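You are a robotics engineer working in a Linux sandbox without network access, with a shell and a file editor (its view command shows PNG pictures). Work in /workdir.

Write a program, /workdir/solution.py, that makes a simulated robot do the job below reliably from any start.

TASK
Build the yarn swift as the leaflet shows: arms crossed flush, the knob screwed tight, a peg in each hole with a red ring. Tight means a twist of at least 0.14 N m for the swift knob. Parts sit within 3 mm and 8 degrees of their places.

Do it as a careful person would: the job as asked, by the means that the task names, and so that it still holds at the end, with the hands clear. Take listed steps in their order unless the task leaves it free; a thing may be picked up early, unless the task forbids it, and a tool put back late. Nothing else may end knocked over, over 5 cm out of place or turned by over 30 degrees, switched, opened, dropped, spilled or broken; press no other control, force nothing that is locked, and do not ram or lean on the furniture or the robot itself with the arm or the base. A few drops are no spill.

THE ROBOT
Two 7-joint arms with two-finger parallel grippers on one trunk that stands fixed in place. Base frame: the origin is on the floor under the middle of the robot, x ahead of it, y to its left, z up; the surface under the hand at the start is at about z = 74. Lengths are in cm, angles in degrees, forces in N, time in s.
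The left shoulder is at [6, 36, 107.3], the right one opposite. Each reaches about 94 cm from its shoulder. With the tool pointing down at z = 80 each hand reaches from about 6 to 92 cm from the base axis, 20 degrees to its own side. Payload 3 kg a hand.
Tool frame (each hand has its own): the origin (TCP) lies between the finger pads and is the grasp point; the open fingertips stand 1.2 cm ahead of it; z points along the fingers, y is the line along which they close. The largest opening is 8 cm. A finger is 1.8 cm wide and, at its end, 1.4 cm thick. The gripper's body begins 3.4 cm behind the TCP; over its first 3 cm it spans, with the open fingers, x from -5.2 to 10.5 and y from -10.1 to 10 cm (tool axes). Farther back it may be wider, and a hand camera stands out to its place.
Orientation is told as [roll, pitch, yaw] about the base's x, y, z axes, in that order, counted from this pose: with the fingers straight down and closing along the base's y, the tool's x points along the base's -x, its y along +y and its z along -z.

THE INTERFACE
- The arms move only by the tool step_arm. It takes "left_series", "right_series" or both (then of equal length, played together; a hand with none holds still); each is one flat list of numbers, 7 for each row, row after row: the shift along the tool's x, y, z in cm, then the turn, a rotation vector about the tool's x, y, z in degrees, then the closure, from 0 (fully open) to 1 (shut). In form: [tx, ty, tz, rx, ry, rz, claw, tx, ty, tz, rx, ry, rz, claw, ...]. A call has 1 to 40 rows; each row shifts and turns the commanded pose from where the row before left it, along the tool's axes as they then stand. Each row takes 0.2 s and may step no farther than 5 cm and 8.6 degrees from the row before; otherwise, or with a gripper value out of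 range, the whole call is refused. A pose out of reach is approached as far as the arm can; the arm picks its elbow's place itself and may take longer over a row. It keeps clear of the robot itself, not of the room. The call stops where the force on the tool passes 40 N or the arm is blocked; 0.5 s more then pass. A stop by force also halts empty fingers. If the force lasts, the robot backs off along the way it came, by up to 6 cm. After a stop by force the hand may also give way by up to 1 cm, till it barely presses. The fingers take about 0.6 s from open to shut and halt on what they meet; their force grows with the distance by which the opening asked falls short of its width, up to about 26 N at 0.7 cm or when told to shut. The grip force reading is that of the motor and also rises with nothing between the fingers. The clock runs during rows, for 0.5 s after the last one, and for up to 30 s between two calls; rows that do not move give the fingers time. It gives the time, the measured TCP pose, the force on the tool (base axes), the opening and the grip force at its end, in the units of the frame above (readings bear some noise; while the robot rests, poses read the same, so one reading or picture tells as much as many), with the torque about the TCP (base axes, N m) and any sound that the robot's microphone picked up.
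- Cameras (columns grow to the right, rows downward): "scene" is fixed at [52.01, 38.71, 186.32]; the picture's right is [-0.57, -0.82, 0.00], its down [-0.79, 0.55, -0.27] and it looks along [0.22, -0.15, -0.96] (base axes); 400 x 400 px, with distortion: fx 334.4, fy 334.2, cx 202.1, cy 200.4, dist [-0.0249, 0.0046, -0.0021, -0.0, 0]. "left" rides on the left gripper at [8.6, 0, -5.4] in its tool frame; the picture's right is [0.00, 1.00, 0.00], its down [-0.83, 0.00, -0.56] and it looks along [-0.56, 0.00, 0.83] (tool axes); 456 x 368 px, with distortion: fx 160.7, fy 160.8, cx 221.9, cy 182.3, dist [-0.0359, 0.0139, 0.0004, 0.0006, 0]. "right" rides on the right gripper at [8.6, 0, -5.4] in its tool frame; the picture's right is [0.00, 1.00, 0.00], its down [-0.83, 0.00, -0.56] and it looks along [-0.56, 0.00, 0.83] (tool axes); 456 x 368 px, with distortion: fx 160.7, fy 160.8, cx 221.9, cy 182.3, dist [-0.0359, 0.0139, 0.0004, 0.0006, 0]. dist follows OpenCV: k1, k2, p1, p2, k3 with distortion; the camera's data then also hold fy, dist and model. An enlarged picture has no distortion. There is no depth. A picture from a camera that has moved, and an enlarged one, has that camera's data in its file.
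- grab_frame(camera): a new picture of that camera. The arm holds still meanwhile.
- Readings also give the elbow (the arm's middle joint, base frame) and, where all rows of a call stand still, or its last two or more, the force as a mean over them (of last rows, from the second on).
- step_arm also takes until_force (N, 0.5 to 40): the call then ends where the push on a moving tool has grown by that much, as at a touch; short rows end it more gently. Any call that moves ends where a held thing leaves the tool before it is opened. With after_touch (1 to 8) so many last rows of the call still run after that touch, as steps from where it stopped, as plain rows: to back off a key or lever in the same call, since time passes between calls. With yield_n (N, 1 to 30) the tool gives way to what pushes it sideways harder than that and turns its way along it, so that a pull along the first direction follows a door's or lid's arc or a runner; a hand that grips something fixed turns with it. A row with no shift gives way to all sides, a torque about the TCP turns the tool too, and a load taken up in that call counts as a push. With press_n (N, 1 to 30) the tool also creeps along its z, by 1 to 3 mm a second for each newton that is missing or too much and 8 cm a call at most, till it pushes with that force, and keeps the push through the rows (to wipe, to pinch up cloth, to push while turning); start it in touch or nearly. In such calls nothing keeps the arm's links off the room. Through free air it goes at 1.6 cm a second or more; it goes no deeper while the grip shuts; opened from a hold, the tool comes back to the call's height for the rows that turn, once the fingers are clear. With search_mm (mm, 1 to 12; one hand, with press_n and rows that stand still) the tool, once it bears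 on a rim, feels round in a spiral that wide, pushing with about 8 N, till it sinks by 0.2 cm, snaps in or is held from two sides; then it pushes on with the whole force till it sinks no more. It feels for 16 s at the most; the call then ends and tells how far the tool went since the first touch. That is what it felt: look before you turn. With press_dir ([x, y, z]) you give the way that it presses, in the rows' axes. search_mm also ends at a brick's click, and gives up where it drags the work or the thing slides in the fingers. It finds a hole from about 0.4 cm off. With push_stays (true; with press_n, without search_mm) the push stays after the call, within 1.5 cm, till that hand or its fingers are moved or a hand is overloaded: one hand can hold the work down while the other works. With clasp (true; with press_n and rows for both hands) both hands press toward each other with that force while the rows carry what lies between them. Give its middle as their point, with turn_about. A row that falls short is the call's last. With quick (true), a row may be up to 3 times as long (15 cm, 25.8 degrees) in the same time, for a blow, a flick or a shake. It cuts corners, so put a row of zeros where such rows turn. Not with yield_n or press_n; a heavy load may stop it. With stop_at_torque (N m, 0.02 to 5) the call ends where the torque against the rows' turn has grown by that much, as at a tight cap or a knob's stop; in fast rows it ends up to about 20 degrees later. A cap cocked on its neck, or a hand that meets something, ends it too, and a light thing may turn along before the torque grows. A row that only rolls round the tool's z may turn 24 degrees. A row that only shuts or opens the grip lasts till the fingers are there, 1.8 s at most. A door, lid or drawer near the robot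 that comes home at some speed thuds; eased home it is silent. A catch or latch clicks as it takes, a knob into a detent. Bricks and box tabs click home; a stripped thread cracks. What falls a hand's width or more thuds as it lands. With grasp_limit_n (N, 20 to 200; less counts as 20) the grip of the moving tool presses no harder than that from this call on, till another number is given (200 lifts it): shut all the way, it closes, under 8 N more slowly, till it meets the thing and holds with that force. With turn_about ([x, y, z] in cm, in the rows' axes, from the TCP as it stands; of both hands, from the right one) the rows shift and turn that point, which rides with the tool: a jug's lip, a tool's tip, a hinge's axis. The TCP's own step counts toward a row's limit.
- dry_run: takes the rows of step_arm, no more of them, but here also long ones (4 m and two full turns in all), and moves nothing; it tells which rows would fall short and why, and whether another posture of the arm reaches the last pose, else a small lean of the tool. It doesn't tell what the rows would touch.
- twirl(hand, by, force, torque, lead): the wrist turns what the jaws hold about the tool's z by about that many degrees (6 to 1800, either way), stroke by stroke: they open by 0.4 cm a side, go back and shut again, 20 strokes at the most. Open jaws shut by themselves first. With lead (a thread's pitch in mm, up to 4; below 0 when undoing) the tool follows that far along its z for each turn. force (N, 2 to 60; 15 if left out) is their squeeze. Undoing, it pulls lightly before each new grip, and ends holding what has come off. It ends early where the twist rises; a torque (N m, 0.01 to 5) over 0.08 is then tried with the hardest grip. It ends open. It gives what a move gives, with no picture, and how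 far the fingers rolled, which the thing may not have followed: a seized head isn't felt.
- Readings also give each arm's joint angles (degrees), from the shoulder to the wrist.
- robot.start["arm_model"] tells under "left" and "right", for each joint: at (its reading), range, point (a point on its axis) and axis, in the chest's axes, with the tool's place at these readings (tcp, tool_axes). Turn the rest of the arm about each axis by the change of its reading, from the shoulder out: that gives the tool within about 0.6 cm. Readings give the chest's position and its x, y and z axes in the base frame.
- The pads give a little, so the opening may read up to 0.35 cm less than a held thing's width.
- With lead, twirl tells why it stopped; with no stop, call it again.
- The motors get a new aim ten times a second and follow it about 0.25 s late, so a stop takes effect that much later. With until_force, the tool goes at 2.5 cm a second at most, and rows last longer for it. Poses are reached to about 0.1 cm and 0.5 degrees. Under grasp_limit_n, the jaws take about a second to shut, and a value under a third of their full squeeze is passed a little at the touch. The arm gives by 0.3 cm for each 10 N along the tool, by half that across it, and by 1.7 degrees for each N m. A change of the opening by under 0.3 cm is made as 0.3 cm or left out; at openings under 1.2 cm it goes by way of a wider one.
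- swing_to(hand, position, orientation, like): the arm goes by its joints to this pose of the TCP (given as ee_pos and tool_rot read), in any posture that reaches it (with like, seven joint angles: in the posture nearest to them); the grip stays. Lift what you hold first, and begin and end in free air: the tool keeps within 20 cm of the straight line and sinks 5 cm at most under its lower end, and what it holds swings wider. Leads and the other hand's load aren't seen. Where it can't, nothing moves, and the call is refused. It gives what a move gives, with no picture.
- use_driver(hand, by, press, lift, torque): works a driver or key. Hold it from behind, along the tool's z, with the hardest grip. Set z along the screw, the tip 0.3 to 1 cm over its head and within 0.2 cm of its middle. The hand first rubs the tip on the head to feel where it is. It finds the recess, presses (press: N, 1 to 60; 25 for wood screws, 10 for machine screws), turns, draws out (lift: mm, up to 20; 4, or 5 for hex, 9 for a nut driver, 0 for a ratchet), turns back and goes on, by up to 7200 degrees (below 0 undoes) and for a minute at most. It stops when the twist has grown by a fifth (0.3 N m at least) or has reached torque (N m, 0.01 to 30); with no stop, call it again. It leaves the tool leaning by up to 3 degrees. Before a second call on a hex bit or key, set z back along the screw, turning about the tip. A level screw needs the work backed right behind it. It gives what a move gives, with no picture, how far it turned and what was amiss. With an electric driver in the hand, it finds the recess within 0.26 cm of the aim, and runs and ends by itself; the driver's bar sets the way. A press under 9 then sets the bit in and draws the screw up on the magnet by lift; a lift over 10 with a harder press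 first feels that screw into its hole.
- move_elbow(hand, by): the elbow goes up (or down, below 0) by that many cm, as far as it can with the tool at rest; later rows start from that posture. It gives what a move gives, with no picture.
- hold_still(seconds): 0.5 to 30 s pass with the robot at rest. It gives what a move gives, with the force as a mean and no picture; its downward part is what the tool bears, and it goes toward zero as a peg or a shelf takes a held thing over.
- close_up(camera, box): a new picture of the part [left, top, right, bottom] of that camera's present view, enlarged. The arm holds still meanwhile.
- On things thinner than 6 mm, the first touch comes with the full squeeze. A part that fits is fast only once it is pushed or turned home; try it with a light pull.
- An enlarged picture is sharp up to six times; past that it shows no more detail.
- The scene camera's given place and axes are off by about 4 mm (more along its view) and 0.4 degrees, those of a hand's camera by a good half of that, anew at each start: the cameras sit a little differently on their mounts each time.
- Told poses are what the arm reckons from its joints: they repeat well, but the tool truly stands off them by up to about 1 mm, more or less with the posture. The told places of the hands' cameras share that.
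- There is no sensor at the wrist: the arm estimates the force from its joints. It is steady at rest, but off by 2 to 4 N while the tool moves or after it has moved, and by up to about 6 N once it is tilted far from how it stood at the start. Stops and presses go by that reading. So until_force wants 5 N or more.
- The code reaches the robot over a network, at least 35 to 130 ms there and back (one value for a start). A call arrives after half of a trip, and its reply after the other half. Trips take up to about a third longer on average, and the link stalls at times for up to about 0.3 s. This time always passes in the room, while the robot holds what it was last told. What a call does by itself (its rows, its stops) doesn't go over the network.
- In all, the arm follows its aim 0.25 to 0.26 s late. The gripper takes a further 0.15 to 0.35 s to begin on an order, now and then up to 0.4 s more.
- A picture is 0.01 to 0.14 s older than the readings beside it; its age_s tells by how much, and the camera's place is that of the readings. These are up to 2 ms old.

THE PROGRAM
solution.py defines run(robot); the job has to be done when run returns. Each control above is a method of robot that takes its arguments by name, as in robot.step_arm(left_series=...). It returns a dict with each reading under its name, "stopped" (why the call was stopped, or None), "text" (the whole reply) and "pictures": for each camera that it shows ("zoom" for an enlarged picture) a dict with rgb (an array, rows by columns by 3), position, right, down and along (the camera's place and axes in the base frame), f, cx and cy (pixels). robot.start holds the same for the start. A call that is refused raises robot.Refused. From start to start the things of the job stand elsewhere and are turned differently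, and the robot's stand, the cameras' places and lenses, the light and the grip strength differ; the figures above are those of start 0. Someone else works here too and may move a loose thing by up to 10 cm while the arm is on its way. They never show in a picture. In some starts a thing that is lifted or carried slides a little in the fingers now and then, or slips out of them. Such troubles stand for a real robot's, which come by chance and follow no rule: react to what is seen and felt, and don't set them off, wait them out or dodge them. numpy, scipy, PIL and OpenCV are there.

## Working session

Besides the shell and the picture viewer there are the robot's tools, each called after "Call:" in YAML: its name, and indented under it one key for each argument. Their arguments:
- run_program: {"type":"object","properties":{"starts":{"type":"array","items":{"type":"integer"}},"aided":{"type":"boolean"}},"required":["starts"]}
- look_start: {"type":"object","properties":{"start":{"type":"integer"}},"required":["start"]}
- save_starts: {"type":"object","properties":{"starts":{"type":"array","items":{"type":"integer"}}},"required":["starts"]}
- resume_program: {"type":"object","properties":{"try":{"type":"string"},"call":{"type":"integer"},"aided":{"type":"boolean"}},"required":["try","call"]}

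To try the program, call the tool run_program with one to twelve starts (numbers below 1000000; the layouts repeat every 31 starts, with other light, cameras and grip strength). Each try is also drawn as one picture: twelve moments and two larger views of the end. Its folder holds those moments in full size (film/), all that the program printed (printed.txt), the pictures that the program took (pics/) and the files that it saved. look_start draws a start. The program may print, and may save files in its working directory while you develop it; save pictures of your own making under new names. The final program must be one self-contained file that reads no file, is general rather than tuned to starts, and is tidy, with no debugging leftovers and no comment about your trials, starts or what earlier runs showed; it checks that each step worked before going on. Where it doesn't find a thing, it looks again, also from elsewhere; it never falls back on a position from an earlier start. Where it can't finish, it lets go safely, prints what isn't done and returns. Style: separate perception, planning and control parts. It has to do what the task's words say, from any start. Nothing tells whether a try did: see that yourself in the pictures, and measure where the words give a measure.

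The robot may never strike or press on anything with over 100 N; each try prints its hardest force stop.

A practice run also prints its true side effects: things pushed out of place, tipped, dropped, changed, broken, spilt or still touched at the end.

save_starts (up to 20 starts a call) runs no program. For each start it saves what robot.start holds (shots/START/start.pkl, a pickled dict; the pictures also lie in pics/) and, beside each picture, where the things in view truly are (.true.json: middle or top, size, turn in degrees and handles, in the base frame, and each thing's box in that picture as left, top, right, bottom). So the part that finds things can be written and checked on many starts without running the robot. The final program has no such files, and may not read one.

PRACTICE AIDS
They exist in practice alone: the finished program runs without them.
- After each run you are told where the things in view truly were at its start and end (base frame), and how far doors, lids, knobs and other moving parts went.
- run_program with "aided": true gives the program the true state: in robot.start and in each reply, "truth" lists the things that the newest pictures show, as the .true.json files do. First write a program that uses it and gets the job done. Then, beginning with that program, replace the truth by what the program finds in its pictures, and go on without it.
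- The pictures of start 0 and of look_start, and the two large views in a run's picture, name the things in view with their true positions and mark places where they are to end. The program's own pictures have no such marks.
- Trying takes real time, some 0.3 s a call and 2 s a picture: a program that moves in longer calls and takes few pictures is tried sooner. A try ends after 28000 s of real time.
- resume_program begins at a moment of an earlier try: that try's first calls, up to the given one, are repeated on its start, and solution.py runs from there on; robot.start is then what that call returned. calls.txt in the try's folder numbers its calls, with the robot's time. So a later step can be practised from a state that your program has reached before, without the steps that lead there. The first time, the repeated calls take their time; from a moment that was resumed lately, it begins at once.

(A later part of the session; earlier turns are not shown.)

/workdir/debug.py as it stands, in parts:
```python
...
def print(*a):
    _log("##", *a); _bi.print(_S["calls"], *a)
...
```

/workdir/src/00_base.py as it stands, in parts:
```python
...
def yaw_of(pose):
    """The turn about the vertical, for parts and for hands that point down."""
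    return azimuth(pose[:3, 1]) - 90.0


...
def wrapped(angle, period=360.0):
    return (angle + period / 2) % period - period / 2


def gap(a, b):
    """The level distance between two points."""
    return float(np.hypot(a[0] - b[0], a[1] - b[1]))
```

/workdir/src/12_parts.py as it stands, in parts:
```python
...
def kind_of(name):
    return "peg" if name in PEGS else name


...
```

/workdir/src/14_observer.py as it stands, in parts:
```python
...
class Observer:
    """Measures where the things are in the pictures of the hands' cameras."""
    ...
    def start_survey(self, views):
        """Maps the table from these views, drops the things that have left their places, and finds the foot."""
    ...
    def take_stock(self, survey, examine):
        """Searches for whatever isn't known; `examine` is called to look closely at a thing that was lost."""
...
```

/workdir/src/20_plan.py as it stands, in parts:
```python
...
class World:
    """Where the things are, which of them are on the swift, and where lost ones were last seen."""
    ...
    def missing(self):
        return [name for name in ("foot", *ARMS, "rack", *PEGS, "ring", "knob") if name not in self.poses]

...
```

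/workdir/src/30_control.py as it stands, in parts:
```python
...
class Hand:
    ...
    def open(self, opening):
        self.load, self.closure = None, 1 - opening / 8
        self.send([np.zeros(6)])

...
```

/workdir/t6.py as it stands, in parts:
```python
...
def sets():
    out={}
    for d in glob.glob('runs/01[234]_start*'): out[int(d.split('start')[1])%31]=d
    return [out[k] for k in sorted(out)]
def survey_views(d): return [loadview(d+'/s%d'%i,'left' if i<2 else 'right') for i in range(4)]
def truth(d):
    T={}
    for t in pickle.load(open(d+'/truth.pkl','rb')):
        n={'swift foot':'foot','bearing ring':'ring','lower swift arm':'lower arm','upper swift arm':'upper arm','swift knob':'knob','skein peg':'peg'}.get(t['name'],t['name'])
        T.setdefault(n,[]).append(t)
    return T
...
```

```bash
cd /workdir && sed -n 1,330p src/40_job.py
```

```text
# =============================================================================
# Control: the job, step by step
# =============================================================================

PARKING = {"left": tool_pose((45, 48, 105), 0), "right": tool_pose((45, -48, 105), 0)}
SURVEY_STOPS = (("left", 54), ("right", -2), ("right", -28), ("left", 26))
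SURVEY_ROUNDS = ((62, 103, 0, 8), (56, 98, 35, 20), (66, 101, -35, 0))  # x, z, yaw, tilt
# The wrist's turn, and where the tool stands from the thing that it shows to its camera: ahead, left, up.
CALIBRATION_STOPS = ((110, -3, 7, 20), (55, 3, -7, 24), (0, -2, 0, 15), (-55, -3, -7, 20), (-110, 3, 7, 24),
                     (-40, 2, 0, 15))
# Where a peg is tried, from where a hole of the rack seems to be: along and across the camera's view.
PECKS = ((0, 0), (0.2, 0), (-0.2, 0), (0, 0.18), (0, -0.18), (0.4, 0), (-0.4, 0),
         (0.25, 0.18), (-0.25, -0.18), (0.25, -0.18), (-0.25, 0.18))
PITCH, STROKE = 0.15, 284
TIGHT, TIGHTENING_PUSH = 0.18, 6
PATIENCE = 14


class Job:
    """Builds the swift; after any setback it looks round again and takes up the step that is due."""

    def __init__(self, robot):
        self.robot = robot
        self.hands = {name: Hand(robot, name) for name in HANDS}
        self.world = World()
        self.planner = Planner(self.world)
        self.observer = Observer(self.world)
        self.tight = False
        self.in_doubt = True

    def run(self):
        record, stalls, done = 0, 0, False
        while not done and stalls < PATIENCE:
            done = self.attempt(self.advance)
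            progress = len(self.world.mounted) + self.tight
            record, stalls = max(record, progress), 0 if progress > record else stalls + 1
        for hand in self.hands.values():
            if hand.closure == 1 and not self.attempt(lambda: self.put_back(hand) or True):
                self.attempt(lambda: self.let_go(hand))
            self.attempt(lambda: self.park(hand))
        undone = [f"the {name} isn't mounted" for name in SEAT if name not in self.world.mounted]
        undone += ["the knob isn't tight"] * (not self.tight)
        undone += [f"{name} isn't in a red hole" for name in PEGS if name not in self.world.mounted]
        print("Not done: " + "; ".join(undone) if undone else "The swift is built.")

    def attempt(self, action):
        try:
            return action()
        except (Setback, self.robot.Refused) as setback:
            print("setback:", setback)
            if isinstance(setback, Slip):
                self.world.lost[setback.name] = setback.pose
            self.in_doubt = True
            return False

    def advance(self):
        """Does the step that is due; True once the swift is seen to be complete."""
        world = self.world
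        if self.in_doubt:
            for hand in self.hands.values():
                self.put_back(hand)
            self.look_around()
            self.in_doubt = False
        if "foot" not in world.poses or "rack" not in world.poses:
            raise Setback("the foot and the rack have to be found first")
        to_spot = (Planner.pick_for_spot, self.set_aside)
        tipped = [name for name, pose in world.poses.items() if is_tipped(name, pose)]
        due = [name for name in SEAT if name not in world.mounted]
        if tipped:
            self.handle(tipped[0], [(Planner.pick_for_rack, self.rack_peg)] * (tipped[0] in PEGS) + [to_spot])
        elif "lower arm" in due and self.make_room():
            pass
        elif due:
            self.handle(due[0], [(Planner.pick_for_seat, self.thread_on), to_spot])
        elif not self.tight:
            self.screw_down()
        elif world.empty_holes():
            pegs = sorted(world.loose(PEGS), key=lambda name: cost_of(self.planner.pick(name)))
            self.handle((pegs + world.missing())[0], [(Planner.pick_for_hole, self.plant)])
        else:
            self.inspect()
            return self.tight and not world.empty_holes()
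        return False

    def handle(self, name, ways):
        """Deals with a part in the first of the ways that is open, or else makes way to it.

        Each way is a pair: the planner's method that finds a grasp, and what is then done with the load.
        """
        if name not in self.world.poses:
            raise Setback(f"the {name} hasn't been found")
        for purpose, deliver in ways:
            slide = self.planner.spin_for(name, purpose)
            if slide:
                return self.slide(slide)
            if purpose(self.planner, name):
                return deliver(self.fetch(name, purpose))
        slide = self.planner.slide_for(name, Planner.pick_plainly if deliver == self.set_aside else purpose)
        return self.slide(slide) if slide else self.rake_out(name)

    def make_room(self):
        """Deals with one thing that isn't well placed for building; False if all are."""
        world, planner = self.world, self.planner
        site = world.axis if world.mounted else planner.site()
        if site is None:
            self.handle(min(world.loose(ARMS) or ARMS, key=lambda name: gap(world.poses.get(name, np.eye(4))[:3, 3], world.axis)),
                        [(Planner.pick_for_spot, self.set_aside)])
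            return True
        small = world.loose(("ring", "knob"))
        if gap(site, world.axis) > 1:
            small = [name for name in small if gap(world.poses[name][:3, 3], site) < 11.5]
            if not small:
                self.handle("foot", [(Planner.pick_for_site, lambda hand: self.set_down(hand, site))])
                return True
        else:
            small = [name for name in small if not planner.mountable(name)]
        for name in small[:1]:
            self.handle(name, [(Planner.pick_for_spot, self.set_aside)])
        return bool(small)

    # ---- getting about ----

    def travel(self, hand, goal):
        load = hand.load and (hand.load, hand.held)
        route = self.planner.route(hand.name, hand.pose, goal, hand.width, load)
        if route is None:
            raise Setback(f"the {hand.name} hand has no clear way")
        for pose in route:
            if not hand.is_at(pose, 0.3, 1):
                hand.glide(pose)

    def park(self, hand):
        if not hand.is_at(PARKING[hand.name], 2, 10):
            self.travel(hand, PARKING[hand.name])

    def ready(self, name):
        """The hand of this name, with the other one out of its way and its camera calibrated."""
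        hand = self.hands[name]
        for other in self.hands.values():
            if other is not hand:
                self.park(other)
        if not hand.calibrated and ("foot" in self.world.poses or "rack" in self.world.poses):
            self.calibrate(hand)
        return hand

    # ---- looking ----

    def look(self, hand):
        wide = hand.look()
        self.observer.watch(wide)
        return wide

    def survey_rounds(self):
        """Sets of views: first round the places where things were lost, then of the whole table."""
        for name, pose in list(self.world.lost.items()):
            if name in self.world.lost and name != "foot":
                position = np.r_[middle_of(name, pose)[:2], TABLE]
                yield [wide for _, wide in self.views_of(position, 21, 3)]
        for x, z, yaw, tilt in SURVEY_ROUNDS:
            views = []
            for hand in self.hands.values() if self.world.poses else ():
                self.park(hand)
            for name, y in SURVEY_STOPS:
                self.travel(self.hands[name], tool_pose((x, y, z), yaw, tilt))
                views.append(self.hands[name].look())
            yield views

    def look_around(self):
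        """Surveys the table, again from elsewhere while anything is missing."""
        world, inspected = self.world, False
        for views in filter(None, self.survey_rounds()):
            survey = self.observer.start_survey(views)
            if "lower arm" in world.mounted and "foot" in world.poses and not inspected:
                self.inspect()
                inspected = True
            self.observer.take_stock(survey, self.examine)
            if not world.missing():
                return
        print("not found:", ", ".join(world.missing()))

    def views_of(self, position, height, count):
        """Takes the nearest hand round a position, and yields it with its view at each stop."""
        hand = self.ready(nearest_hand(position))
        for pose in self.planner.viewpoints(hand.name, hand.mount, position, height, count):
            self.travel(hand, pose)
            yield hand, hand.look()

    def examine(self, name, hint):
        """Looks closely at a place where a lost part may be."""
        size = 17 if name in ARMS else 7.5 if name in PEGS else 3.5
        region, views = carry(hint, corners(box(size, min(size, 3.5), 0, 2.5), 0)), []
        for hand, wide in self.views_of(hint[:3, 3], 16 if name in ARMS else 11, 3):
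            views.append(hand.look_closer(wide, region))
        if views:
            self.observer.identify(hand, name, hint, views)

    def calibrate(self, hand):
        """Shows the hand's camera the foot or the rack from several sides."""
        poses = self.world.poses
        name = min((name for name in ("foot", "rack") if name in poses),
                   key=lambda name: gap(poses[name][:3, 3], SHOULDERS[hand.name]))
        centre, spheres, pairs = poses[name][:3, 3], self.world.spheres(), []
        for turned, ahead, left, up in CALIBRATION_STOPS:
            yaw = wrist_yaw(hand.name, centre, turned)
            position = within_reach(hand.name, carry(level(centre, yaw), (ahead, left, up)), 72)
            pose = tool_pose(position, wrist_yaw(hand.name, position, turned))
            while clearance([pose], hand_boxes(8), spheres) < 3:
                pose = shifted(pose, 2 * UP)
            self.travel(hand, pose)
            wide = self.look(hand)
            pairs.append([wide, hand.look_closer(wide, placed_balls(name, poses[name])[:, :3])])
        self.observer.calibrate(hand, name, pairs)

    def inspect(self, name=None):
        """Looks at the swift, to see how the cross stands, whether the knob is down and where pegs are."""
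        world, observer = self.world, self.observer
        hand = self.ready(name or nearest_hand(world.axis))
        toward = bearing(hand.name, world.axis)
        self.travel(hand, tool_pose(within_reach(hand.name, world.axis - 5 * heading(toward) + 28 * UP, 72), toward))
        wide = hand.look()
        observer.read_cross(hand, wide)
        if not self.tight:
            return
        planted = [name for name in PEGS if name in world.mounted]
        for name in planted:
            world.forget(name)
        names = planted + [name for name in PEGS if name not in planted]
        for hole in world.empty_holes():
            observer.read_hole(hand, wide, hole, names)
        for hole in world.empty_holes():
            if any(name in world.lost for name in planted):
                for hand, wide in self.views_of(hole.position, 14, 1):
                    observer.read_hole(hand, wide, hole, names)
        if any(name in world.lost for name in planted) and not self.in_doubt:
            raise Setback("a peg has left its hole")

    # ---- taking and leaving ----

    def reach_for(self, name, purpose):
        """Brings open fingers round a part, by the grasp that `purpose` plans."""
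        def planned(hands):
            grasp = purpose(self.planner, name, hands)
            if grasp is None:
                raise Setback(f"no hand can take the {name}")
            return grasp, shifted(grasp.pose @ grasp.grip, LOOK_HEIGHT * UP)

        hand = self.ready(planned(HANDS)[0].hand)
        grasp, above = planned([hand.name])
        for _ in range(3):
            hand.open(grasp.opening)
            self.travel(hand, above)
            wide = self.look(hand)
            self.observer.pinpoint(hand, wide, name, 1.2)
            if name in ARMS:
                self.observer.read_rings(wide, name)
            grasp, above = planned([hand.name])
            if hand.is_at(above, 2, 20):
                break
        hand.open(grasp.opening)
        self.travel(hand, above)
        hand.settle(above)
        goal, before = grasp.pose @ grasp.grip, middle_of(name, self.world.poses[name])
        if hand.probe(goal, step=0.5) and hand.pose[2, 3] > goal[2, 3] + 0.25:
            self.world.forget(name)
            raise Setback(f"the fingers met something on the way to the {name}")
        pose = self.observer.pinpoint(hand, hand.look(), name, 0.4)
        hand.settle(shifted(goal, (middle_of(name, pose) - before) * [1, 1, 0]))
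        return hand, grasp

    def clasp(self, hand, name):
        hand.close()
        if abs(hand.width - hold_of(name).width + 0.05) > 0.35:
            self.world.forget(name)
            raise Setback(f"the fingers didn't close on the {name}")

    def fetch(self, name, purpose):
        """Picks a part up, and returns the hand that holds it."""
        hand, grasp = self.reach_for(name, purpose)
        self.clasp(hand, name)
        hand.load, hand.origin = name, self.world.take(name)
        offset = carry(inverse(hand.pose), hand.origin[:3, 3]) * [1, 0, 1]
        hand.held = frame(offset, grasp.grip[:3, :3].T)
        hand.follow(glide_path(hand.name, hand.pose, shifted(hand.pose, 2.5 * UP), 0.7, 3))
        return hand

    def release(self, hand, pose):
        """Lets go of the load at the pose where it stands, and rises to look at it."""
        name = hand.load
        self.world.move(name, pose)
        hand.open(hold_of(name).openings[-1])
        hand.rise(LOOK_HEIGHT)
        return hand.look()

    def set_down(self, hand, position):
        _, pose = self.planner.place(hand.load, hand.name, hand.grip, position)
        self.lay_at(hand, pose)

    def set_aside(self, hand):
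        """Puts the load on a free spot, as nearly upright as the hand can."""
        _, pose = self.planner.spot_finder(hand.load, hand.origin[:3, 3])(hand.name, hand.grip)
        self.lay_at(hand, pose)

    def lay_at(self, hand, pose):
        name = hand.load
        if pose is None:
            raise Setback(f"there is no place for the {name}")
        self.travel(hand, shifted(pose, 3 * UP) @ hand.grip)
        self.observer.measure_load(hand, self.look(hand))
        hand.settle(shifted(pose, 1.0 * UP) @ hand.grip)
        if hand.probe(pose @ hand.grip, step=0.3) and hand.load_pose[2, 3] > pose[2, 3] + 0.7:
            raise Setback(f"something lies under the {name}")
        wide = self.release(hand, pose)
        if lean_of(pose) < 1:
            self.observer.pinpoint(hand, wide, name, 0.6)
        else:
            self.world.forget(name)
            self.in_doubt = True

    def put_back(self, hand):
        """Frees a hand: a peg goes back in the rack, anything else on the table."""
        name = hand.load
        if name in PEGS and self.planner.rack_place(name, hand.name, hand.grip)[1] is not None:
            self.rack_peg(hand)
        elif name == "foot":
            self.set_down(hand, hand.origin[:3, 3])
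        elif name:
            self.set_aside(hand)
        elif hand.closure == 1:
```

```bash
cd /workdir && sed -n 331,600p src/40_job.py; cat dev.py t6.py t7.py t11.py t12.py
```

```text
            hand.open(min(hand.width + 1.5, 8))

    def let_go(self, hand):
        """Lowers the load till it rests on something, and opens the fingers."""
        if hand.load:
            hand.probe(shifted(hand.pose, -lowest(hand.load_pose, part_of(hand.load).boxes) * UP))
            self.world.lost[hand.load] = hand.load_pose
        hand.open(min(hand.width + 1.5, 8))

    # ---- making way ----

    def slide(self, slide):
        """Takes an arm by its side and slides it, without lifting it."""
        name, world = slide.arm, self.world
        hand, _ = self.reach_for(name, lambda planner, name, hands: planner.pick_for_slide(name, hands, slide))
        self.clasp(hand, name)
        start = hand.pose
        hand.follow([motion @ start for motion in slide_path(world.poses[name], slide.shift, slide.angle, 1.2)],
                    until_force=14)
        world.slide(name, hand.pose @ inverse(start))
        wide = self.release_slid(hand, name)
        self.observer.pinpoint(hand, wide, name, 0.8)

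    def release_slid(self, hand, name):
        hand.open(hold_of(name).openings[-1])
        hand.rise(LOOK_HEIGHT)
        return hand.look()

    def rake_out(self, name):
        """Pushes a small part that no hand can take, with a peg, to where one can."""
        world, planner = self.world, self.planner
        exits = planner.exits(name) if name not in ARMS + ("foot",) else []
        purpose = functools.partial(Planner.pick_for_rake, name=name, exits=exits)
        pegs = [peg for peg in PEGS if peg in world.poses and peg != name and not is_tipped(peg, world.poses[peg])]
        costs = {peg: cost_of(purpose(planner, peg, HANDS)) + 5 * (peg in world.mounted) for peg in pegs if exits}
        if min(costs.values(), default=np.inf) == np.inf:
            raise Setback(f"no hand can get at the {name}")
        hand = self.fetch(min(costs, key=costs.get), purpose)
        for _ in range(8):
            later = planner.supposing(hand.load, hand.origin)
            if later.pick_plainly(name) or not self.push(hand, name, later.exits(name)):
                break
        self.put_back(hand)

    def push(self, hand, name, exits):
        """Gives a part one short push with the held peg; False if there is no way to."""
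        push = self.planner.push(name, exits, hand.load, hand.name, hand.grip)
        if push.start is None:
            return False
        before = middle_of(name, self.world.poses[name])
        self.travel(hand, shifted(push.start, 4 * UP) @ hand.grip)
        wide = self.look(hand)
        self.observer.measure_load(hand, wide)
        pose = self.observer.pinpoint(hand, wide, name, 1.2)
        start = shifted(push.start, (middle_of(name, pose) - before) * [1, 1, 0])
        hand.settle(shifted(start, 3 * UP) @ hand.grip)
        if not hand.probe(start @ hand.grip):
            hand.probe(shifted(start, push.shift) @ hand.grip, step=0.3)
            self.world.move(name, shifted(pose, 0.85 * push.shift))
            hand.glide(shifted(hand.pose, -0.1 * push.shift))
        hand.rise(4)
        self.observer.pinpoint(hand, hand.look(), name, 2.0)
        return True

    # ---- the spindle ----

    def thread_on(self, hand):
        """Lowers the held part over the spindle into its seat."""
        name, world = hand.load, self.world
        _, seat = self.planner.seat(name, hand.name, hand.grip)
        if seat is None:
            raise Setback(f"the {name} can't be brought to the spindle")
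        yaw, tip = yaw_of(seat), (SPINDLE_TOP - SEAT[name]) * UP
        for attempt in range(4):
            aside = 5 * heading(yaw + 90) * (name in ARMS)
            if (aside @ heading(bearing(hand.name, world.axis))) > 0:
                aside = -aside
            self.travel(hand, shifted(level(world.axis + SEAT[name] * UP, yaw), tip + 2.5 * UP + aside) @ hand.grip)
            wide = self.look(hand)
            self.observer.measure_load(hand, wide)
            self.observer.locate(hand, wide, "foot", (0.8, 0.8, 0.2, 0, 0, 0))
            if name == "upper arm":
                lower = self.observer.locate(hand, wide, "lower arm", (0.2, 0.2, 0.2, 1, 1, 4))
                yaw += wrapped(yaw_of(lower) + 90 - yaw, 180)
            seat = level(world.axis + SEAT[name] * UP, yaw)
            hand.glide(shifted(seat, tip + 1.2 * UP) @ hand.grip)
            hand.settle(shifted(seat, tip + 0.3 * UP) @ hand.grip, hand.held[:3, 3])
            if self.start_thread(hand, seat) if name == "knob" else self.lower_onto(hand, seat, 0.1 * attempt):
                return
            hand.glide(shifted(seat, tip + 1.5 * UP) @ hand.grip)
        raise Setback(f"the {name} doesn't go on the spindle")

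    def lower_onto(self, hand, seat, search):
        """Slides the held part down the spindle and leaves it; False if it doesn't get there."""
        name, world = hand.load, self.world
        entered = shifted(seat, (SPINDLE_TOP - SEAT[name] - 0.6) * UP) @ hand.grip
        if hand.probe(entered, step=0.15):
            hand.wiggle(0.12 + search)
            if hand.pose[2, 3] > entered[2, 3] + 0.2:
                return False
        goal = shifted(seat, 0.05 * UP) @ hand.grip
        for _ in range(4):
            if not hand.probe(goal, step=0.25) or hand.pose[2, 3] < goal[2, 3] + 0.25:
                break
            hand.wiggle(0.12)
        else:
            return False
        pose = self.observer.locate(hand, self.release(hand, seat), name, (0.3, 0.3, 0.6, 2, 2, 3 * (name in ARMS)))
        if not world.seated(name):
            raise Setback(f"the {name} isn't down in its seat")
        world.mount(name, pose)
        return True

    def start_thread(self, hand, seat):
        """Sets the knob on the spindle and gives it its first turn."""
        top = self.world.axis[2] + SPINDLE_TOP
        hand.probe(shifted(seat, (top - 0.3 - seat[2, 3]) * UP) @ hand.grip, force=5, step=0.1)
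        tool, centre = hand.pose, hand.load_pose[:3, 3]
        angles = np.arange(8, wrist_turn(hand.name, tool) + WRIST_SPAN - 8, 8)
        hand.follow([orbit(centre, -angle) @ tool for angle in angles], press_n=4)
        self.world.mount("knob", level(hand.load_pose[:3, 3]))
        hand.open(hold_of("knob").openings[0])
        return True

    def screw_down(self):
        """Runs the knob down the thread stroke by stroke, and tightens it."""
        world = self.world
        name = min(HANDS, key=lambda name: gap(self.hands[name].pose[:3, 3], world.axis)
                   + 100 * (gap(world.axis, SHOULDERS[name]) > 79))
        hand, site, last, idle, twists = self.ready(name), world.axis, np.inf, [], []
        for _ in range(14):
            idle += self.regrip_knob(hand)
            height = world.poses["knob"][2, 3] - TABLE - SEAT["knob"]
            if gap(hand.pose[:3, 3], site) > 0.4:
                hand.glide(shifted(hand.pose, (site - hand.pose[:3, 3]) * [1, 1, 0]))
            if 0.12 < height < last - 0.04:
                hand.roll(STROKE, PITCH * STROKE / 360)
            elif self.tighten(hand, np.mean(idle), twists):
                break
            last = height
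        else:
            raise Setback("the knob doesn't get tight")
        hand.rise(LOOK_HEIGHT)
        if self.observer.knob_gap(hand, hand.look()) > 0.3:
            raise Setback("the knob is stiff, but not down")
        self.tight = True
        self.inspect(hand.name)

    def regrip_knob(self, hand):
        """Takes the knob with the wrist wound back; returns what the wrist's torque read with no load."""
        world, grip = self.world, shifted(grip_on("knob"), 0.15 * UP)
        yaw = wrist_yaw(hand.name, world.axis, STROKE / 2)
        hand.open(hold_of("knob").openings[0])
        if gap(hand.pose[:3, 3], world.axis) > 1 or hand.pose[2, 3] > world.poses["knob"][2, 3] + 3:
            self.travel(hand, level(world.poses["knob"][:3, 3] + LOOK_HEIGHT * UP, yaw - 120) @ grip)
            knob = self.observer.locate(hand, hand.look(), "knob", (1, 1, 0.6, 0, 0, 0))
            hand.settle(level(knob[:3, 3] + 3 * UP, yaw - 120) @ grip)
            hand.probe(level(knob[:3, 3], yaw - 120) @ grip)
        back, readings = wrist_turn(hand.name, hand.pose) - STROKE / 2, []
        for _ in range(4):
            hand.roll(back / 4)
            readings.append(hand.twist)
        knob = self.observer.locate(hand, hand.look(), "knob", (0.5, 0.5, 0.4, 0, 0, 0))
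        world.move("foot", level((*knob[:2, 3], TABLE)))
        world.move("knob", knob)
        hand.settle(level(knob[:3, 3], yaw) @ grip)
        self.clasp(hand, "knob")
        return readings

    @staticmethod
    def tighten(hand, idle, twists):
        """Gives the knob one slow stroke, pushing so that the foot grips the table; True once it is tight.

        A single reading of the torque is too rough, so the twist counts as a mean over many steps.
        """
        def tight():
            return len(twists) >= 16 and np.mean(twists[-16:]) - idle > TIGHT

        push = dict(press_n=TIGHTENING_PUSH, push_stays=True)
        hand.send([np.zeros(6)] * 4, **push)
        for _ in range(STROKE // 8):
            if not tight():
                hand.roll(8, rate=4, **push)
                twists.append(hand.twist)
        hand.glide(shifted(hand.pose, 0.15 * UP))
        hand.open(hold_of("knob").openings[0])
        return tight()

    # ---- the pegs ----

    def plant(self, hand):
        """Stands the held peg in a hole with a red ring.

        The cross tips under the least push, so the peg only goes deep once it is seen to have entered.
        """
        name, world = hand.load, self.world
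        _, hole, seat = self.planner.best_hole(name, hand.name, hand.grip)
        if seat is None:
            raise Setback("no empty hole is in reach")
        focus = [np.add(box(1.7, 1.7, 0.5, ARM_HEIGHT), (hole.offset, 0, 0))]
        self.travel(hand, shifted(seat, (TENON + 3) * UP) @ hand.grip)
        for attempt in range(5):
            for hover in (0.6, 0.15):
                wide = self.look(hand)
                self.observer.measure_load(hand, wide)
                arm = self.observer.locate(hand, wide, hole.arm, (0.5, 0.5, 0.2, 1, 1, 3), focus)
                seat = frame(world.hole(hole.arm, hole.offset).position, seat[:3, :3])
                hand.settle(shifted(seat, (TENON + hover) * UP) @ hand.grip, hand.held[:3, 3])
            hand.weave(0.65, (0.1 + 0.03 * attempt) * arm[:3, 0], 3)
            if self.observer.depth_in_hole(hand, hole, focus) > 0.35:
                hand.probe(shifted(seat, 0.05 * UP) @ hand.grip, step=0.15)
                return world.mount(name, self.leave_peg(hand, seat))
            hand.probe(shifted(seat, (TENON + 1) * UP) @ hand.grip, step=0.08)
        raise Setback("the peg doesn't go into its hole")

    def rack_peg(self, hand):
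        """Stands the held peg in the rack, feeling for the hole where it misses it."""
        name, world = hand.load, self.world
        _, seat = self.planner.rack_place(name, hand.name, hand.grip)
        if seat is None:
            raise Setback("the peg can't be brought to the rack")
        hole = carry(inverse(world.poses["rack"]), seat[:3, 3])
        self.travel(hand, shifted(seat, (TENON + 2.5) * UP) @ hand.grip)
        wide = hand.look()
        self.observer.measure_load(hand, wide)
        rack = self.observer.locate(hand, wide, "rack", (0.5, 0.5, 0.1, 0, 0, 1))
        for ahead, aside in PECKS:
            seat = frame(carry(rack, hole), seat[:3, :3])
            aim = seat @ frame((ahead, aside, 0))
            hand.settle(shifted(aim, (TENON + 0.4) * UP) @ hand.grip, hand.held[:3, 3])
            if not hand.probe(shifted(aim, 0.6 * UP) @ hand.grip, force=6, step=0.15):
                hand.probe(shifted(aim, 0.05 * UP) @ hand.grip, step=0.2)
                return self.leave_peg(hand, seat)
            hand.rise(0.8)
        raise Setback("the peg doesn't go into the rack")

    def leave_peg(self, hand, seat):
        """Lets go of a peg in a hole, and returns how it is seen to stand."""
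        name = hand.load
        pose = self.observer.locate(hand, self.release(hand, seat), name, (0.5, 0.5, 0.8, 3, 3, 0), SHAFT)
        if pose[2, 3] > seat[2, 3] + 0.3:
            raise Setback("the peg isn't down in its hole")
        return pose


def run(robot):
    Job(robot).run()
import glob,pickle,os,sys
def load_src(upto=None):
    g={}
    for f in sorted(glob.glob('/workdir/src/[0-9]*.py')):
        if upto and os.path.basename(f)>upto: break
        exec(compile(open(f).read(),f,'exec'),g)
    return g
globals().update({k:v for k,v in load_src().items() if not k.startswith('__')})
np.set_printoptions(precision=3,suppress=True,linewidth=170)
def told_camera(p):
    R=np.stack([p['right'],p['down'],p['along']],1); u,_,v=np.linalg.svd(R); return frame(p['position'],u@v)
_R=np.array([[0,1,0],[-0.8268,0,-0.5624],[-0.5624,0,0.8268]]).T; _u,_,_v=np.linalg.svd(_R)
NOM={'left':frame((8.56,0,-5.357),_u@_v),'right':frame((8.575,0,-5.448),_u@_v)}
def loadview(f,hand,corr=np.zeros(6),screens=True,held=None):
    p=pickle.load(open(f if f.endswith('.pkl') else f+'.pkl','rb'))
    tool=told_camera(p)@inverse(NOM[hand]); w=p['state'][hand+'_width']
    sc=[]
    if screens and 'hand_screens' in globals(): sc=[(tool,hand_screens(w))]
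    v=View(p,tool@NOM[hand]@nudge(np.array(corr,float)),tool,sc); v.name=f; v.state=p['state']; v.hand=hand
    return v
def draw(view,edges=None,shape=None,pose=None,scale=2,txt=''):
    im=cv2.resize(view.rgb[:,:,::-1].astype(np.uint8),None,fx=scale,fy=scale,interpolation=cv2.INTER_CUBIC)
    def dot(q,c): cv2.circle(im,(int(round((q[0]+0.5)*scale-0.5)),int(round((q[1]+0.5)*scale-0.5))),1,c,-1)
    if shape is not None:
        P,_=shape.outline(carry(inverse(pose),view.eye))
        for q in view.project(carry(pose,P)): dot(q,(255,255,0))
    if edges is not None:
        hit=((np.abs(edges.offsets)<1.5)&(edges.weights>0.4)).any(-1)
        for q,h in zip(edges.pixels,hit): dot(q,(0,255,0) if h else (255,0,255))
    cv2.putText(im,txt or getattr(view,'name','')[-34:],(3,14),0,0.5,(0,255,255),1)
    return im
def sheet(ims,cols,out,w=None):
    if w: ims=[cv2.resize(i,(w,int(i.shape[0]*w/i.shape[1])),interpolation=cv2.INTER_AREA) for i in ims]
    h=max(i.shape[0] for i in ims); W=max(i.shape[1] for i in ims)
    ims=[cv2.copyMakeBorder(i,0,h-i.shape[0],0,W-i.shape[1],0) for i in ims]
    while len(ims)%cols: ims.append(np.zeros_like(ims[0]))
    cv2.imwrite(out,np.vstack([np.hstack(ims[r:r+cols]) for r in range(0,len(ims),cols)]))
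from dev import *
import re
def sets():
    out={}
    for d in glob.glob('runs/01[234]_start*'): out[int(d.split('start')[1])%31]=d
    return [out[k] for k in sorted(out)]
def survey_views(d): return [loadview(d+'/s%d'%i,'left' if i<2 else 'right') for i in range(4)]
def truth(d):
    T={}
    for t in pickle.load(open(d+'/truth.pkl','rb')):
        n={'swift foot':'foot','bearing ring':'ring','lower swift arm':'lower arm','upper swift arm':'upper arm','swift knob':'knob','skein peg':'peg'}.get(t['name'],t['name'])
        T.setdefault(n,[]).append(t)
    return T
if __name__=='__main__':
  rows={}
  for d in sets():
    T=truth(d)
    for v in survey_views(d):
        L=np.log(cv2.GaussianBlur(v.rgb,(0,0),0.7)+6); ch=np.dstack([L[...,0]-L[...,1],L[...,2]-L[...,1],L[...,1]])
        G=np.stack(np.meshgrid(np.arange(60,88),v.eye[1]+np.arange(-25,25),[74.]),-1).reshape(-1,3)
        tb=np.median(v.sample(ch,v.project(G)),0); rows.setdefault('table',[]).append(tb)
        def add(n,P):
            P=np.array(P,float)[None]
            if v.sees(P)[0] and abs(P[0,1]-v.eye[1])<25: rows.setdefault(n,[]).append(v.sample(ch,v.project(P))[0]-tb)
        c=T['foot'][0]['centre']; add('foot',[c[0]-5,c[1],76])
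        c=T['ring'][0]['centre']; add('ring',[c[0],c[1]+.95,75])
        c=T['knob'][0]['centre']; add('knob',[c[0],c[1],76.2])
        for n in ARMS:
            t=T[n][0]; c=np.array(t['centre'])+UP
            add(n,c+4.5*heading(t['yaw']))
            for r,k in zip(HOLE_RADII,'brg'):
                for s in (-1,1):
                    P=c+s*r*heading(t['yaw'])+.85*heading(t['yaw']+90)
                    if P[0]<72: add('mark '+k,P)
        for t in T['peg']: c=t['centre']; add('peg',[c[0],c[1],81])
        for t in T.get('leaflet',[]): c=t['centre']; add('leaf',[c[0]-8.5,c[1]+3,76])
  for n,r in rows.items(): r=np.array(r); print(n,len(r),*[np.percentile(r[:,i],[0,5,50,95,100]).round(2) for i in range(3)])
from t6 import *
import time
ims=[]
for k,d in enumerate(sets()):
    if len(sys.argv)>1 and str(k) not in sys.argv[1:]: continue
    t0=time.time(); T=truth(d); S=Survey(survey_views(d)); out=[]
    def err(n,p):
        if p is None: out.append(n+' MISSING'); return
        t=min(T[n],key=lambda t:gap(t['centre'],p[:3,3])); e=gap(t['centre'],p[:3,3])
        out.append('%s %.1f%s%s'%(n[:5],e,'/%.0f'%wrapped(yaw_of(p)-t['yaw'],180) if 'arm' in n else '','!!!' if e>1 else '')); S.explain(placed_balls(n,p))
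    B=S.find_backdrop()
    err('foot',S.find_foot())
    A=S.find_arms(ARMS)
    for n in ARMS: err(n,A.get(n))
    R=S.find_rack(); P=[R@frame((x,0,.5)) for x in RACK_HOLES]; P=[p for p in P if S.peg_stands(p)]
    for p in P: err('peg',p)
    if len(P)<4: out.append('PEGS!!!')
    S.explain(placed_balls('rack',R))
    Q=S.find_small_parts(('ring','knob'))
    for n in ('ring','knob'): err(n,Q.get(n))
    xs=GRID[S.top>0]
    lf=T.get('leaflet',[{}])[0]
    b0=B[B[:,2]==74]
    print(k,' '.join(out),'| top',xs.min(0),xs.max(0),'| leaf %.0f'%b0[:,0].min(initial=200),'%.1fs'%(time.time()-t0))
    im=np.nan_to_num(S.plan([v.rgb for v in S.views],0.))[1:3]; im=np.where(GRID[...,1:]>12,im[0],im[1]).astype(np.uint8)[:,:,::-1].copy()
    im[S.top==0]//=2
    for b in b0: cv2.circle(im,(int((b[1]+70)*2),int((b[0]-40)*2)),1,(0,0,255),-1)
    cv2.putText(im,str(k),(3,14),0,.5,(0,255,255),1); ims.append(im)
sheet(ims,5,'/tmp/m1.png')
from t6 import *
import time,types
def world_of(d):
    W=World(); O=Observer(W); m=O.take_stock(O.start_survey(survey_views(d),[]),[]); return W,m
if __name__=='__main__':
  if not os.path.exists('/tmp/worlds.pkl'):
    out=[]
    for d in sets():
        W,m=world_of(d); print(d,m); out.append(W.__dict__)
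    pickle.dump(out,open('/tmp/worlds.pkl','wb'))
  for k,dd in enumerate(pickle.load(open('/tmp/worlds.pkl','rb'))):
    if len(sys.argv)>1 and str(k) not in sys.argv[1:]: continue
    W=World(); W.__dict__.update(dd); W.red={a:12.0 for a in ARMS}; P=Planner(W); t=time.time(); o=[]
    def desc(n,g):
        if g is None: o.append(n+' NONE!!!'); return
        tl=np.degrees(np.arctan2(g.grip[0,2],-g.grip[2,2])); T=g.pose@g.grip
        o.append('%s:%s t%.0f c%.1f'%(n[:5],g.hand[0],tl,g.cost))
    site=P.site()
    if site is None: print(k,'NO SITE'); continue
    o.append('site %s from %s c%.1f R%.0f L%.0f'%(site[:2].round(),W.axis[:2].round(),P.site_cost(site),gap(site,SHOULDERS['right']),gap(site,SHOULDERS['left'])))
    ax=W.axis; fp=W.poses['foot']
    for n in ('ring','knob'):
        W.move('foot',level(site))
        g=P.pick_for_seat(n,extra=[P.sweep_spheres(site)] if n=='knob' else ())
        W.move('foot',fp)
        if g is None or gap(W.poses[n][:3,3],site)<11.5 and gap(site,ax)>1:
            sp=next(P.spots(n,site),None)
            if sp is None: o.append('NO SPOT!!!'); continue
            desc('stage '+n,P.pick(n,lambda h,gr:P.place(n,h,gr,sp)[0])); o[-1]='STAGE %s %s '%(n,sp[:2])+o[-1]; W.move(n,level(sp))
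    if gap(site,ax)>1:
        desc('foot',P.pick('foot',lambda h,gr:P.place('foot',h,gr,site)[0])); W.move('foot',level(site))
    for n in SEAT:
        g=P.pick_for_seat(n); desc(n,g)
        if g is None: break
        c,pose=P.seat(n,g.hand,g.grip)
        r=P.route(g.hand,shifted(g.pose@g.grip,2.5*UP),shifted(pose,(SPINDLE_TOP-SEAT[n]+2.5)*UP)@g.grip,3,(n,inverse(g.grip)))
        o[-1]+=' h%.0f/%d'%(max(p[2,3] for p in r),len(r)) if r else ' NOROUTE!!!'
        W.forget(n); W.mount(n,pose)
    else:
      for n in PEGS:
        g=P.pick_for_hole(n); desc('p',g)
        if g is None: continue
        c,hole,pose=P.best_hole(n,g.hand,g.grip); W.forget(n); W.mount(n,pose)
    print(k,' | '.join(o),'%.1fs'%(time.time()-t),flush=True)
from t6 import *
def plan_image(W,S=7,txt='',tools=()):
    im=np.full((60*S,120*S,3),60,np.uint8)
    def px(p): return (int((72-p[1])*S),int((105-p[0])*S))
    for i,j in np.argwhere(W.inset>0)[::1]:
        x,y=GRID[i,j]; cv2.circle(im,px((x,y)),3,(60,90,60),-1)
    for b in W.backdrop: cv2.circle(im,px(b),int(b[3]*S),(200,200,200),1)
    for n,p in W.poses.items():
        c={'foot':(40,70,120),'ring':(0,220,255),'knob':(0,0,255),'lower arm':(140,200,230),'upper arm':(40,120,230),'rack':(120,160,180),'peg':(255,255,255)}[kind_of(n)]
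        for b in placed_balls(n,p): cv2.circle(im,px(b),int(b[3]*S),c,-1)
    for h in HANDS: cv2.circle(im,px(SHOULDERS[h]),80*S,(255,128,0),1)
    cv2.putText(im,txt,(3,20),0,.7,(0,255,255),2)
    return im
if __name__=='__main__':
    ims=[]
    for k in map(int,sys.argv[1:]):
        W=World(); W.__dict__.update(pickle.load(open('/tmp/worlds.pkl','rb'))[k]); ims.append(plan_image(W,txt=str(k)))
        print(k,{n:p[:2,3].round(1).tolist() for n,p in W.poses.items() if n not in PEGS[1:3]})
    sheet(ims,2,'/tmp/m1.png',800)
```

```bash
cd /workdir && cat > t7.py <<'EOF'
from t6 import *
import time
out_w=[]
for k,d in enumerate(sets()):
    if len(sys.argv)>1 and str(k) not in sys.argv[1:]: continue
    t0=time.time(); T=truth(d); W=World(); O=Observer(W); ex=[]
    O.take_stock(O.start_survey(survey_views(d)),lambda n,h: ex.append(n))
    out=[]
    for n,p in W.poses.items():
        kn=kind_of(n)
        if kn not in T: continue
        t=min(T[kn],key=lambda t:gap(t['centre'],p[:3,3])); e=gap(t['centre'],p[:3,3])
        out.append('%s %.1f%s%s'%(n[:3],e,'/%.0f'%wrapped(yaw_of(p)-t['yaw'],180) if 'arm' in n else '','!!!' if e>1 else ''))
    print(k,' '.join(out),'missing',W.missing(),'ex',ex,'%.1fs'%(time.time()-t0),flush=True)
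    out_w.append(W.__dict__)
if len(sys.argv)==1: pickle.dump(out_w,open('worlds.pkl','wb'))
EOF
python3 t7.py
```

```text
0 foo 0.3 low 0.2/0 upp 0.3/0 peg 0.3 peg 0.3 peg 0.3 peg 0.3 rin 0.2 kno 0.2 missing [] ex [] 3.9s
1 foo 0.2 low 0.4/0 upp 0.5/-0 peg 0.4 peg 0.4 peg 0.4 peg 0.4 rin 0.5 kno 0.3 missing [] ex [] 4.2s
2 foo 0.1 low 0.1/0 upp 0.1/0 peg 0.3 peg 0.3 peg 0.3 peg 0.2 rin 0.2 kno 0.1 missing [] ex [] 4.0s
3 foo 0.1 low 0.3/-1 upp 0.3/-0 peg 0.3 peg 0.3 peg 0.3 peg 0.3 rin 0.2 kno 0.2 missing [] ex [] 3.8s
4 foo 0.1 low 0.2/-0 upp 0.3/0 peg 0.1 peg 0.1 peg 0.1 peg 0.1 rin 0.3 kno 0.3 missing [] ex [] 4.2s
5 foo 0.2 low 0.2/0 upp 0.1/-0 peg 0.2 peg 0.2 peg 0.2 peg 0.2 rin 0.2 kno 0.2 missing [] ex [] 4.0s
6 foo 0.4 low 0.6/0 upp 0.6/-0 peg 0.1 peg 0.2 peg 0.2 peg 0.2 rin 0.2 kno 0.1 missing [] ex [] 3.7s
7 foo 0.2 low 0.4/0 upp 0.3/0 peg 0.2 peg 0.1 peg 0.1 peg 0.1 rin 0.2 kno 0.1 missing [] ex [] 3.6s
8 foo 0.2 low 0.3/-0 upp 0.3/-0 peg 0.3 peg 0.3 peg 0.3 peg 0.3 rin 0.3 kno 0.6 missing [] ex [] 3.5s
9 foo 0.1 low 0.1/-0 upp 0.0/0 peg 0.4 peg 0.4 peg 0.4 peg 0.4 rin 0.1 kno 0.3 missing [] ex [] 3.5s
10 foo 0.1 low 0.3/-0 upp 0.3/0 peg 0.2 peg 0.2 peg 0.1 peg 0.1 rin 0.1 kno 0.4 missing [] ex [] 3.6s
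11 foo 0.2 low 0.2/-0 upp 0.3/-0 peg 0.3 peg 0.3 peg 0.3 peg 0.3 rin 0.2 kno 0.2 missing [] ex [] 3.7s
12 foo 0.6 low 0.6/-1 upp 0.4/0 peg 0.6 peg 0.6 peg 0.6 peg 0.6 rin 0.5 kno 0.4 missing [] ex [] 3.5s
13 foo 0.2 low 0.5/-0 upp 0.4/0 peg 0.2 peg 0.2 peg 0.2 peg 0.2 rin 0.1 kno 0.6 missing [] ex [] 3.5s
14 foo 0.2 low 0.4/-0 upp 0.4/-0 peg 0.2 peg 0.2 peg 0.2 peg 0.3 rin 0.3 kno 0.1 missing [] ex [] 3.6s
15 foo 0.4 low 0.6/0 upp 0.7/-0 peg 0.5 peg 0.5 peg 0.5 peg 0.5 rin 0.4 kno 0.6 missing [] ex [] 3.6s
16 foo 0.3 low 0.5/-2 upp 0.4/0 peg 0.6 peg 0.7 peg 0.7 peg 0.7 rin 0.2 kno 0.7 missing [] ex [] 3.5s
17 foo 0.2 low 0.4/-0 upp 0.4/-0 peg 0.3 peg 0.3 peg 0.2 peg 0.2 rin 0.3 kno 0.1 missing [] ex [] 3.4s
18 foo 0.4 low 0.4/0 upp 0.6/0 peg 0.2 peg 0.2 peg 0.2 peg 0.2 rin 0.4 kno 0.4 missing [] ex [] 3.5s
19 foo 0.2 low 0.2/-0 upp 0.4/-0 peg 0.4 peg 0.4 peg 0.4 peg 0.3 rin 0.2 kno 0.2 missing [] ex [] 3.5s
20 foo 0.0 low 0.2/-0 upp 0.2/0 peg 0.0 peg 0.0 peg 0.1 peg 0.1 rin 0.1 kno 0.1 missing [] ex [] 3.4s
21 foo 0.1 low 0.5/0 upp 0.5/0 peg 0.1 peg 0.1 peg 0.1 peg 0.1 rin 0.0 kno 0.1 missing [] ex [] 3.7s
22 foo 0.2 low 0.3/-0 upp 0.4/0 peg 0.2 peg 0.2 peg 0.2 peg 0.2 rin 0.2 kno 0.2 missing [] ex [] 3.7s
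23 foo 0.2 low 0.2/-1 upp 0.2/0 peg 0.2 peg 0.2 peg 0.2 peg 0.2 rin 0.3 kno 0.2 missing [] ex [] 3.7s
24 foo 0.0 low 0.0/1 upp 0.3/-0 peg 0.2 peg 0.2 peg 0.2 peg 0.2 rin 0.1 kno 0.2 missing [] ex [] 3.7s
25 foo 0.2 low 0.2/-1 upp 0.4/-0 peg 0.5 peg 0.5 peg 0.4 peg 0.4 rin 0.4 kno 0.3 missing [] ex [] 3.6s
26 foo 0.1 low 0.4/-0 upp 0.4/-0 peg 0.2 peg 0.2 peg 0.2 peg 0.2 rin 0.2 kno 0.2 missing [] ex [] 3.8s
27 foo 0.2 low 0.1/1 upp 0.2/-0 peg 0.4 peg 0.5 peg 0.5 peg 0.5 rin 0.3 kno 0.1 missing [] ex [] 3.8s
28 foo 0.3 low 0.7/-0 upp 0.8/0 peg 0.4 peg 0.4 peg 0.4 peg 0.4 rin 0.5 kno 0.3 missing [] ex [] 3.6s
29 foo 0.2 low 0.2/-1 upp 0.2/-1 peg 0.3 peg 0.3 peg 0.3 peg 0.3 rin 0.2 kno 0.4 missing [] ex [] 3.5s
30 foo 0.4 low 0.6/-0 upp 0.5/-0 peg 0.3 peg 0.2 peg 0.2 peg 0.2 rin 0.4 kno 0.3 missing [] ex [] 3.6s
```

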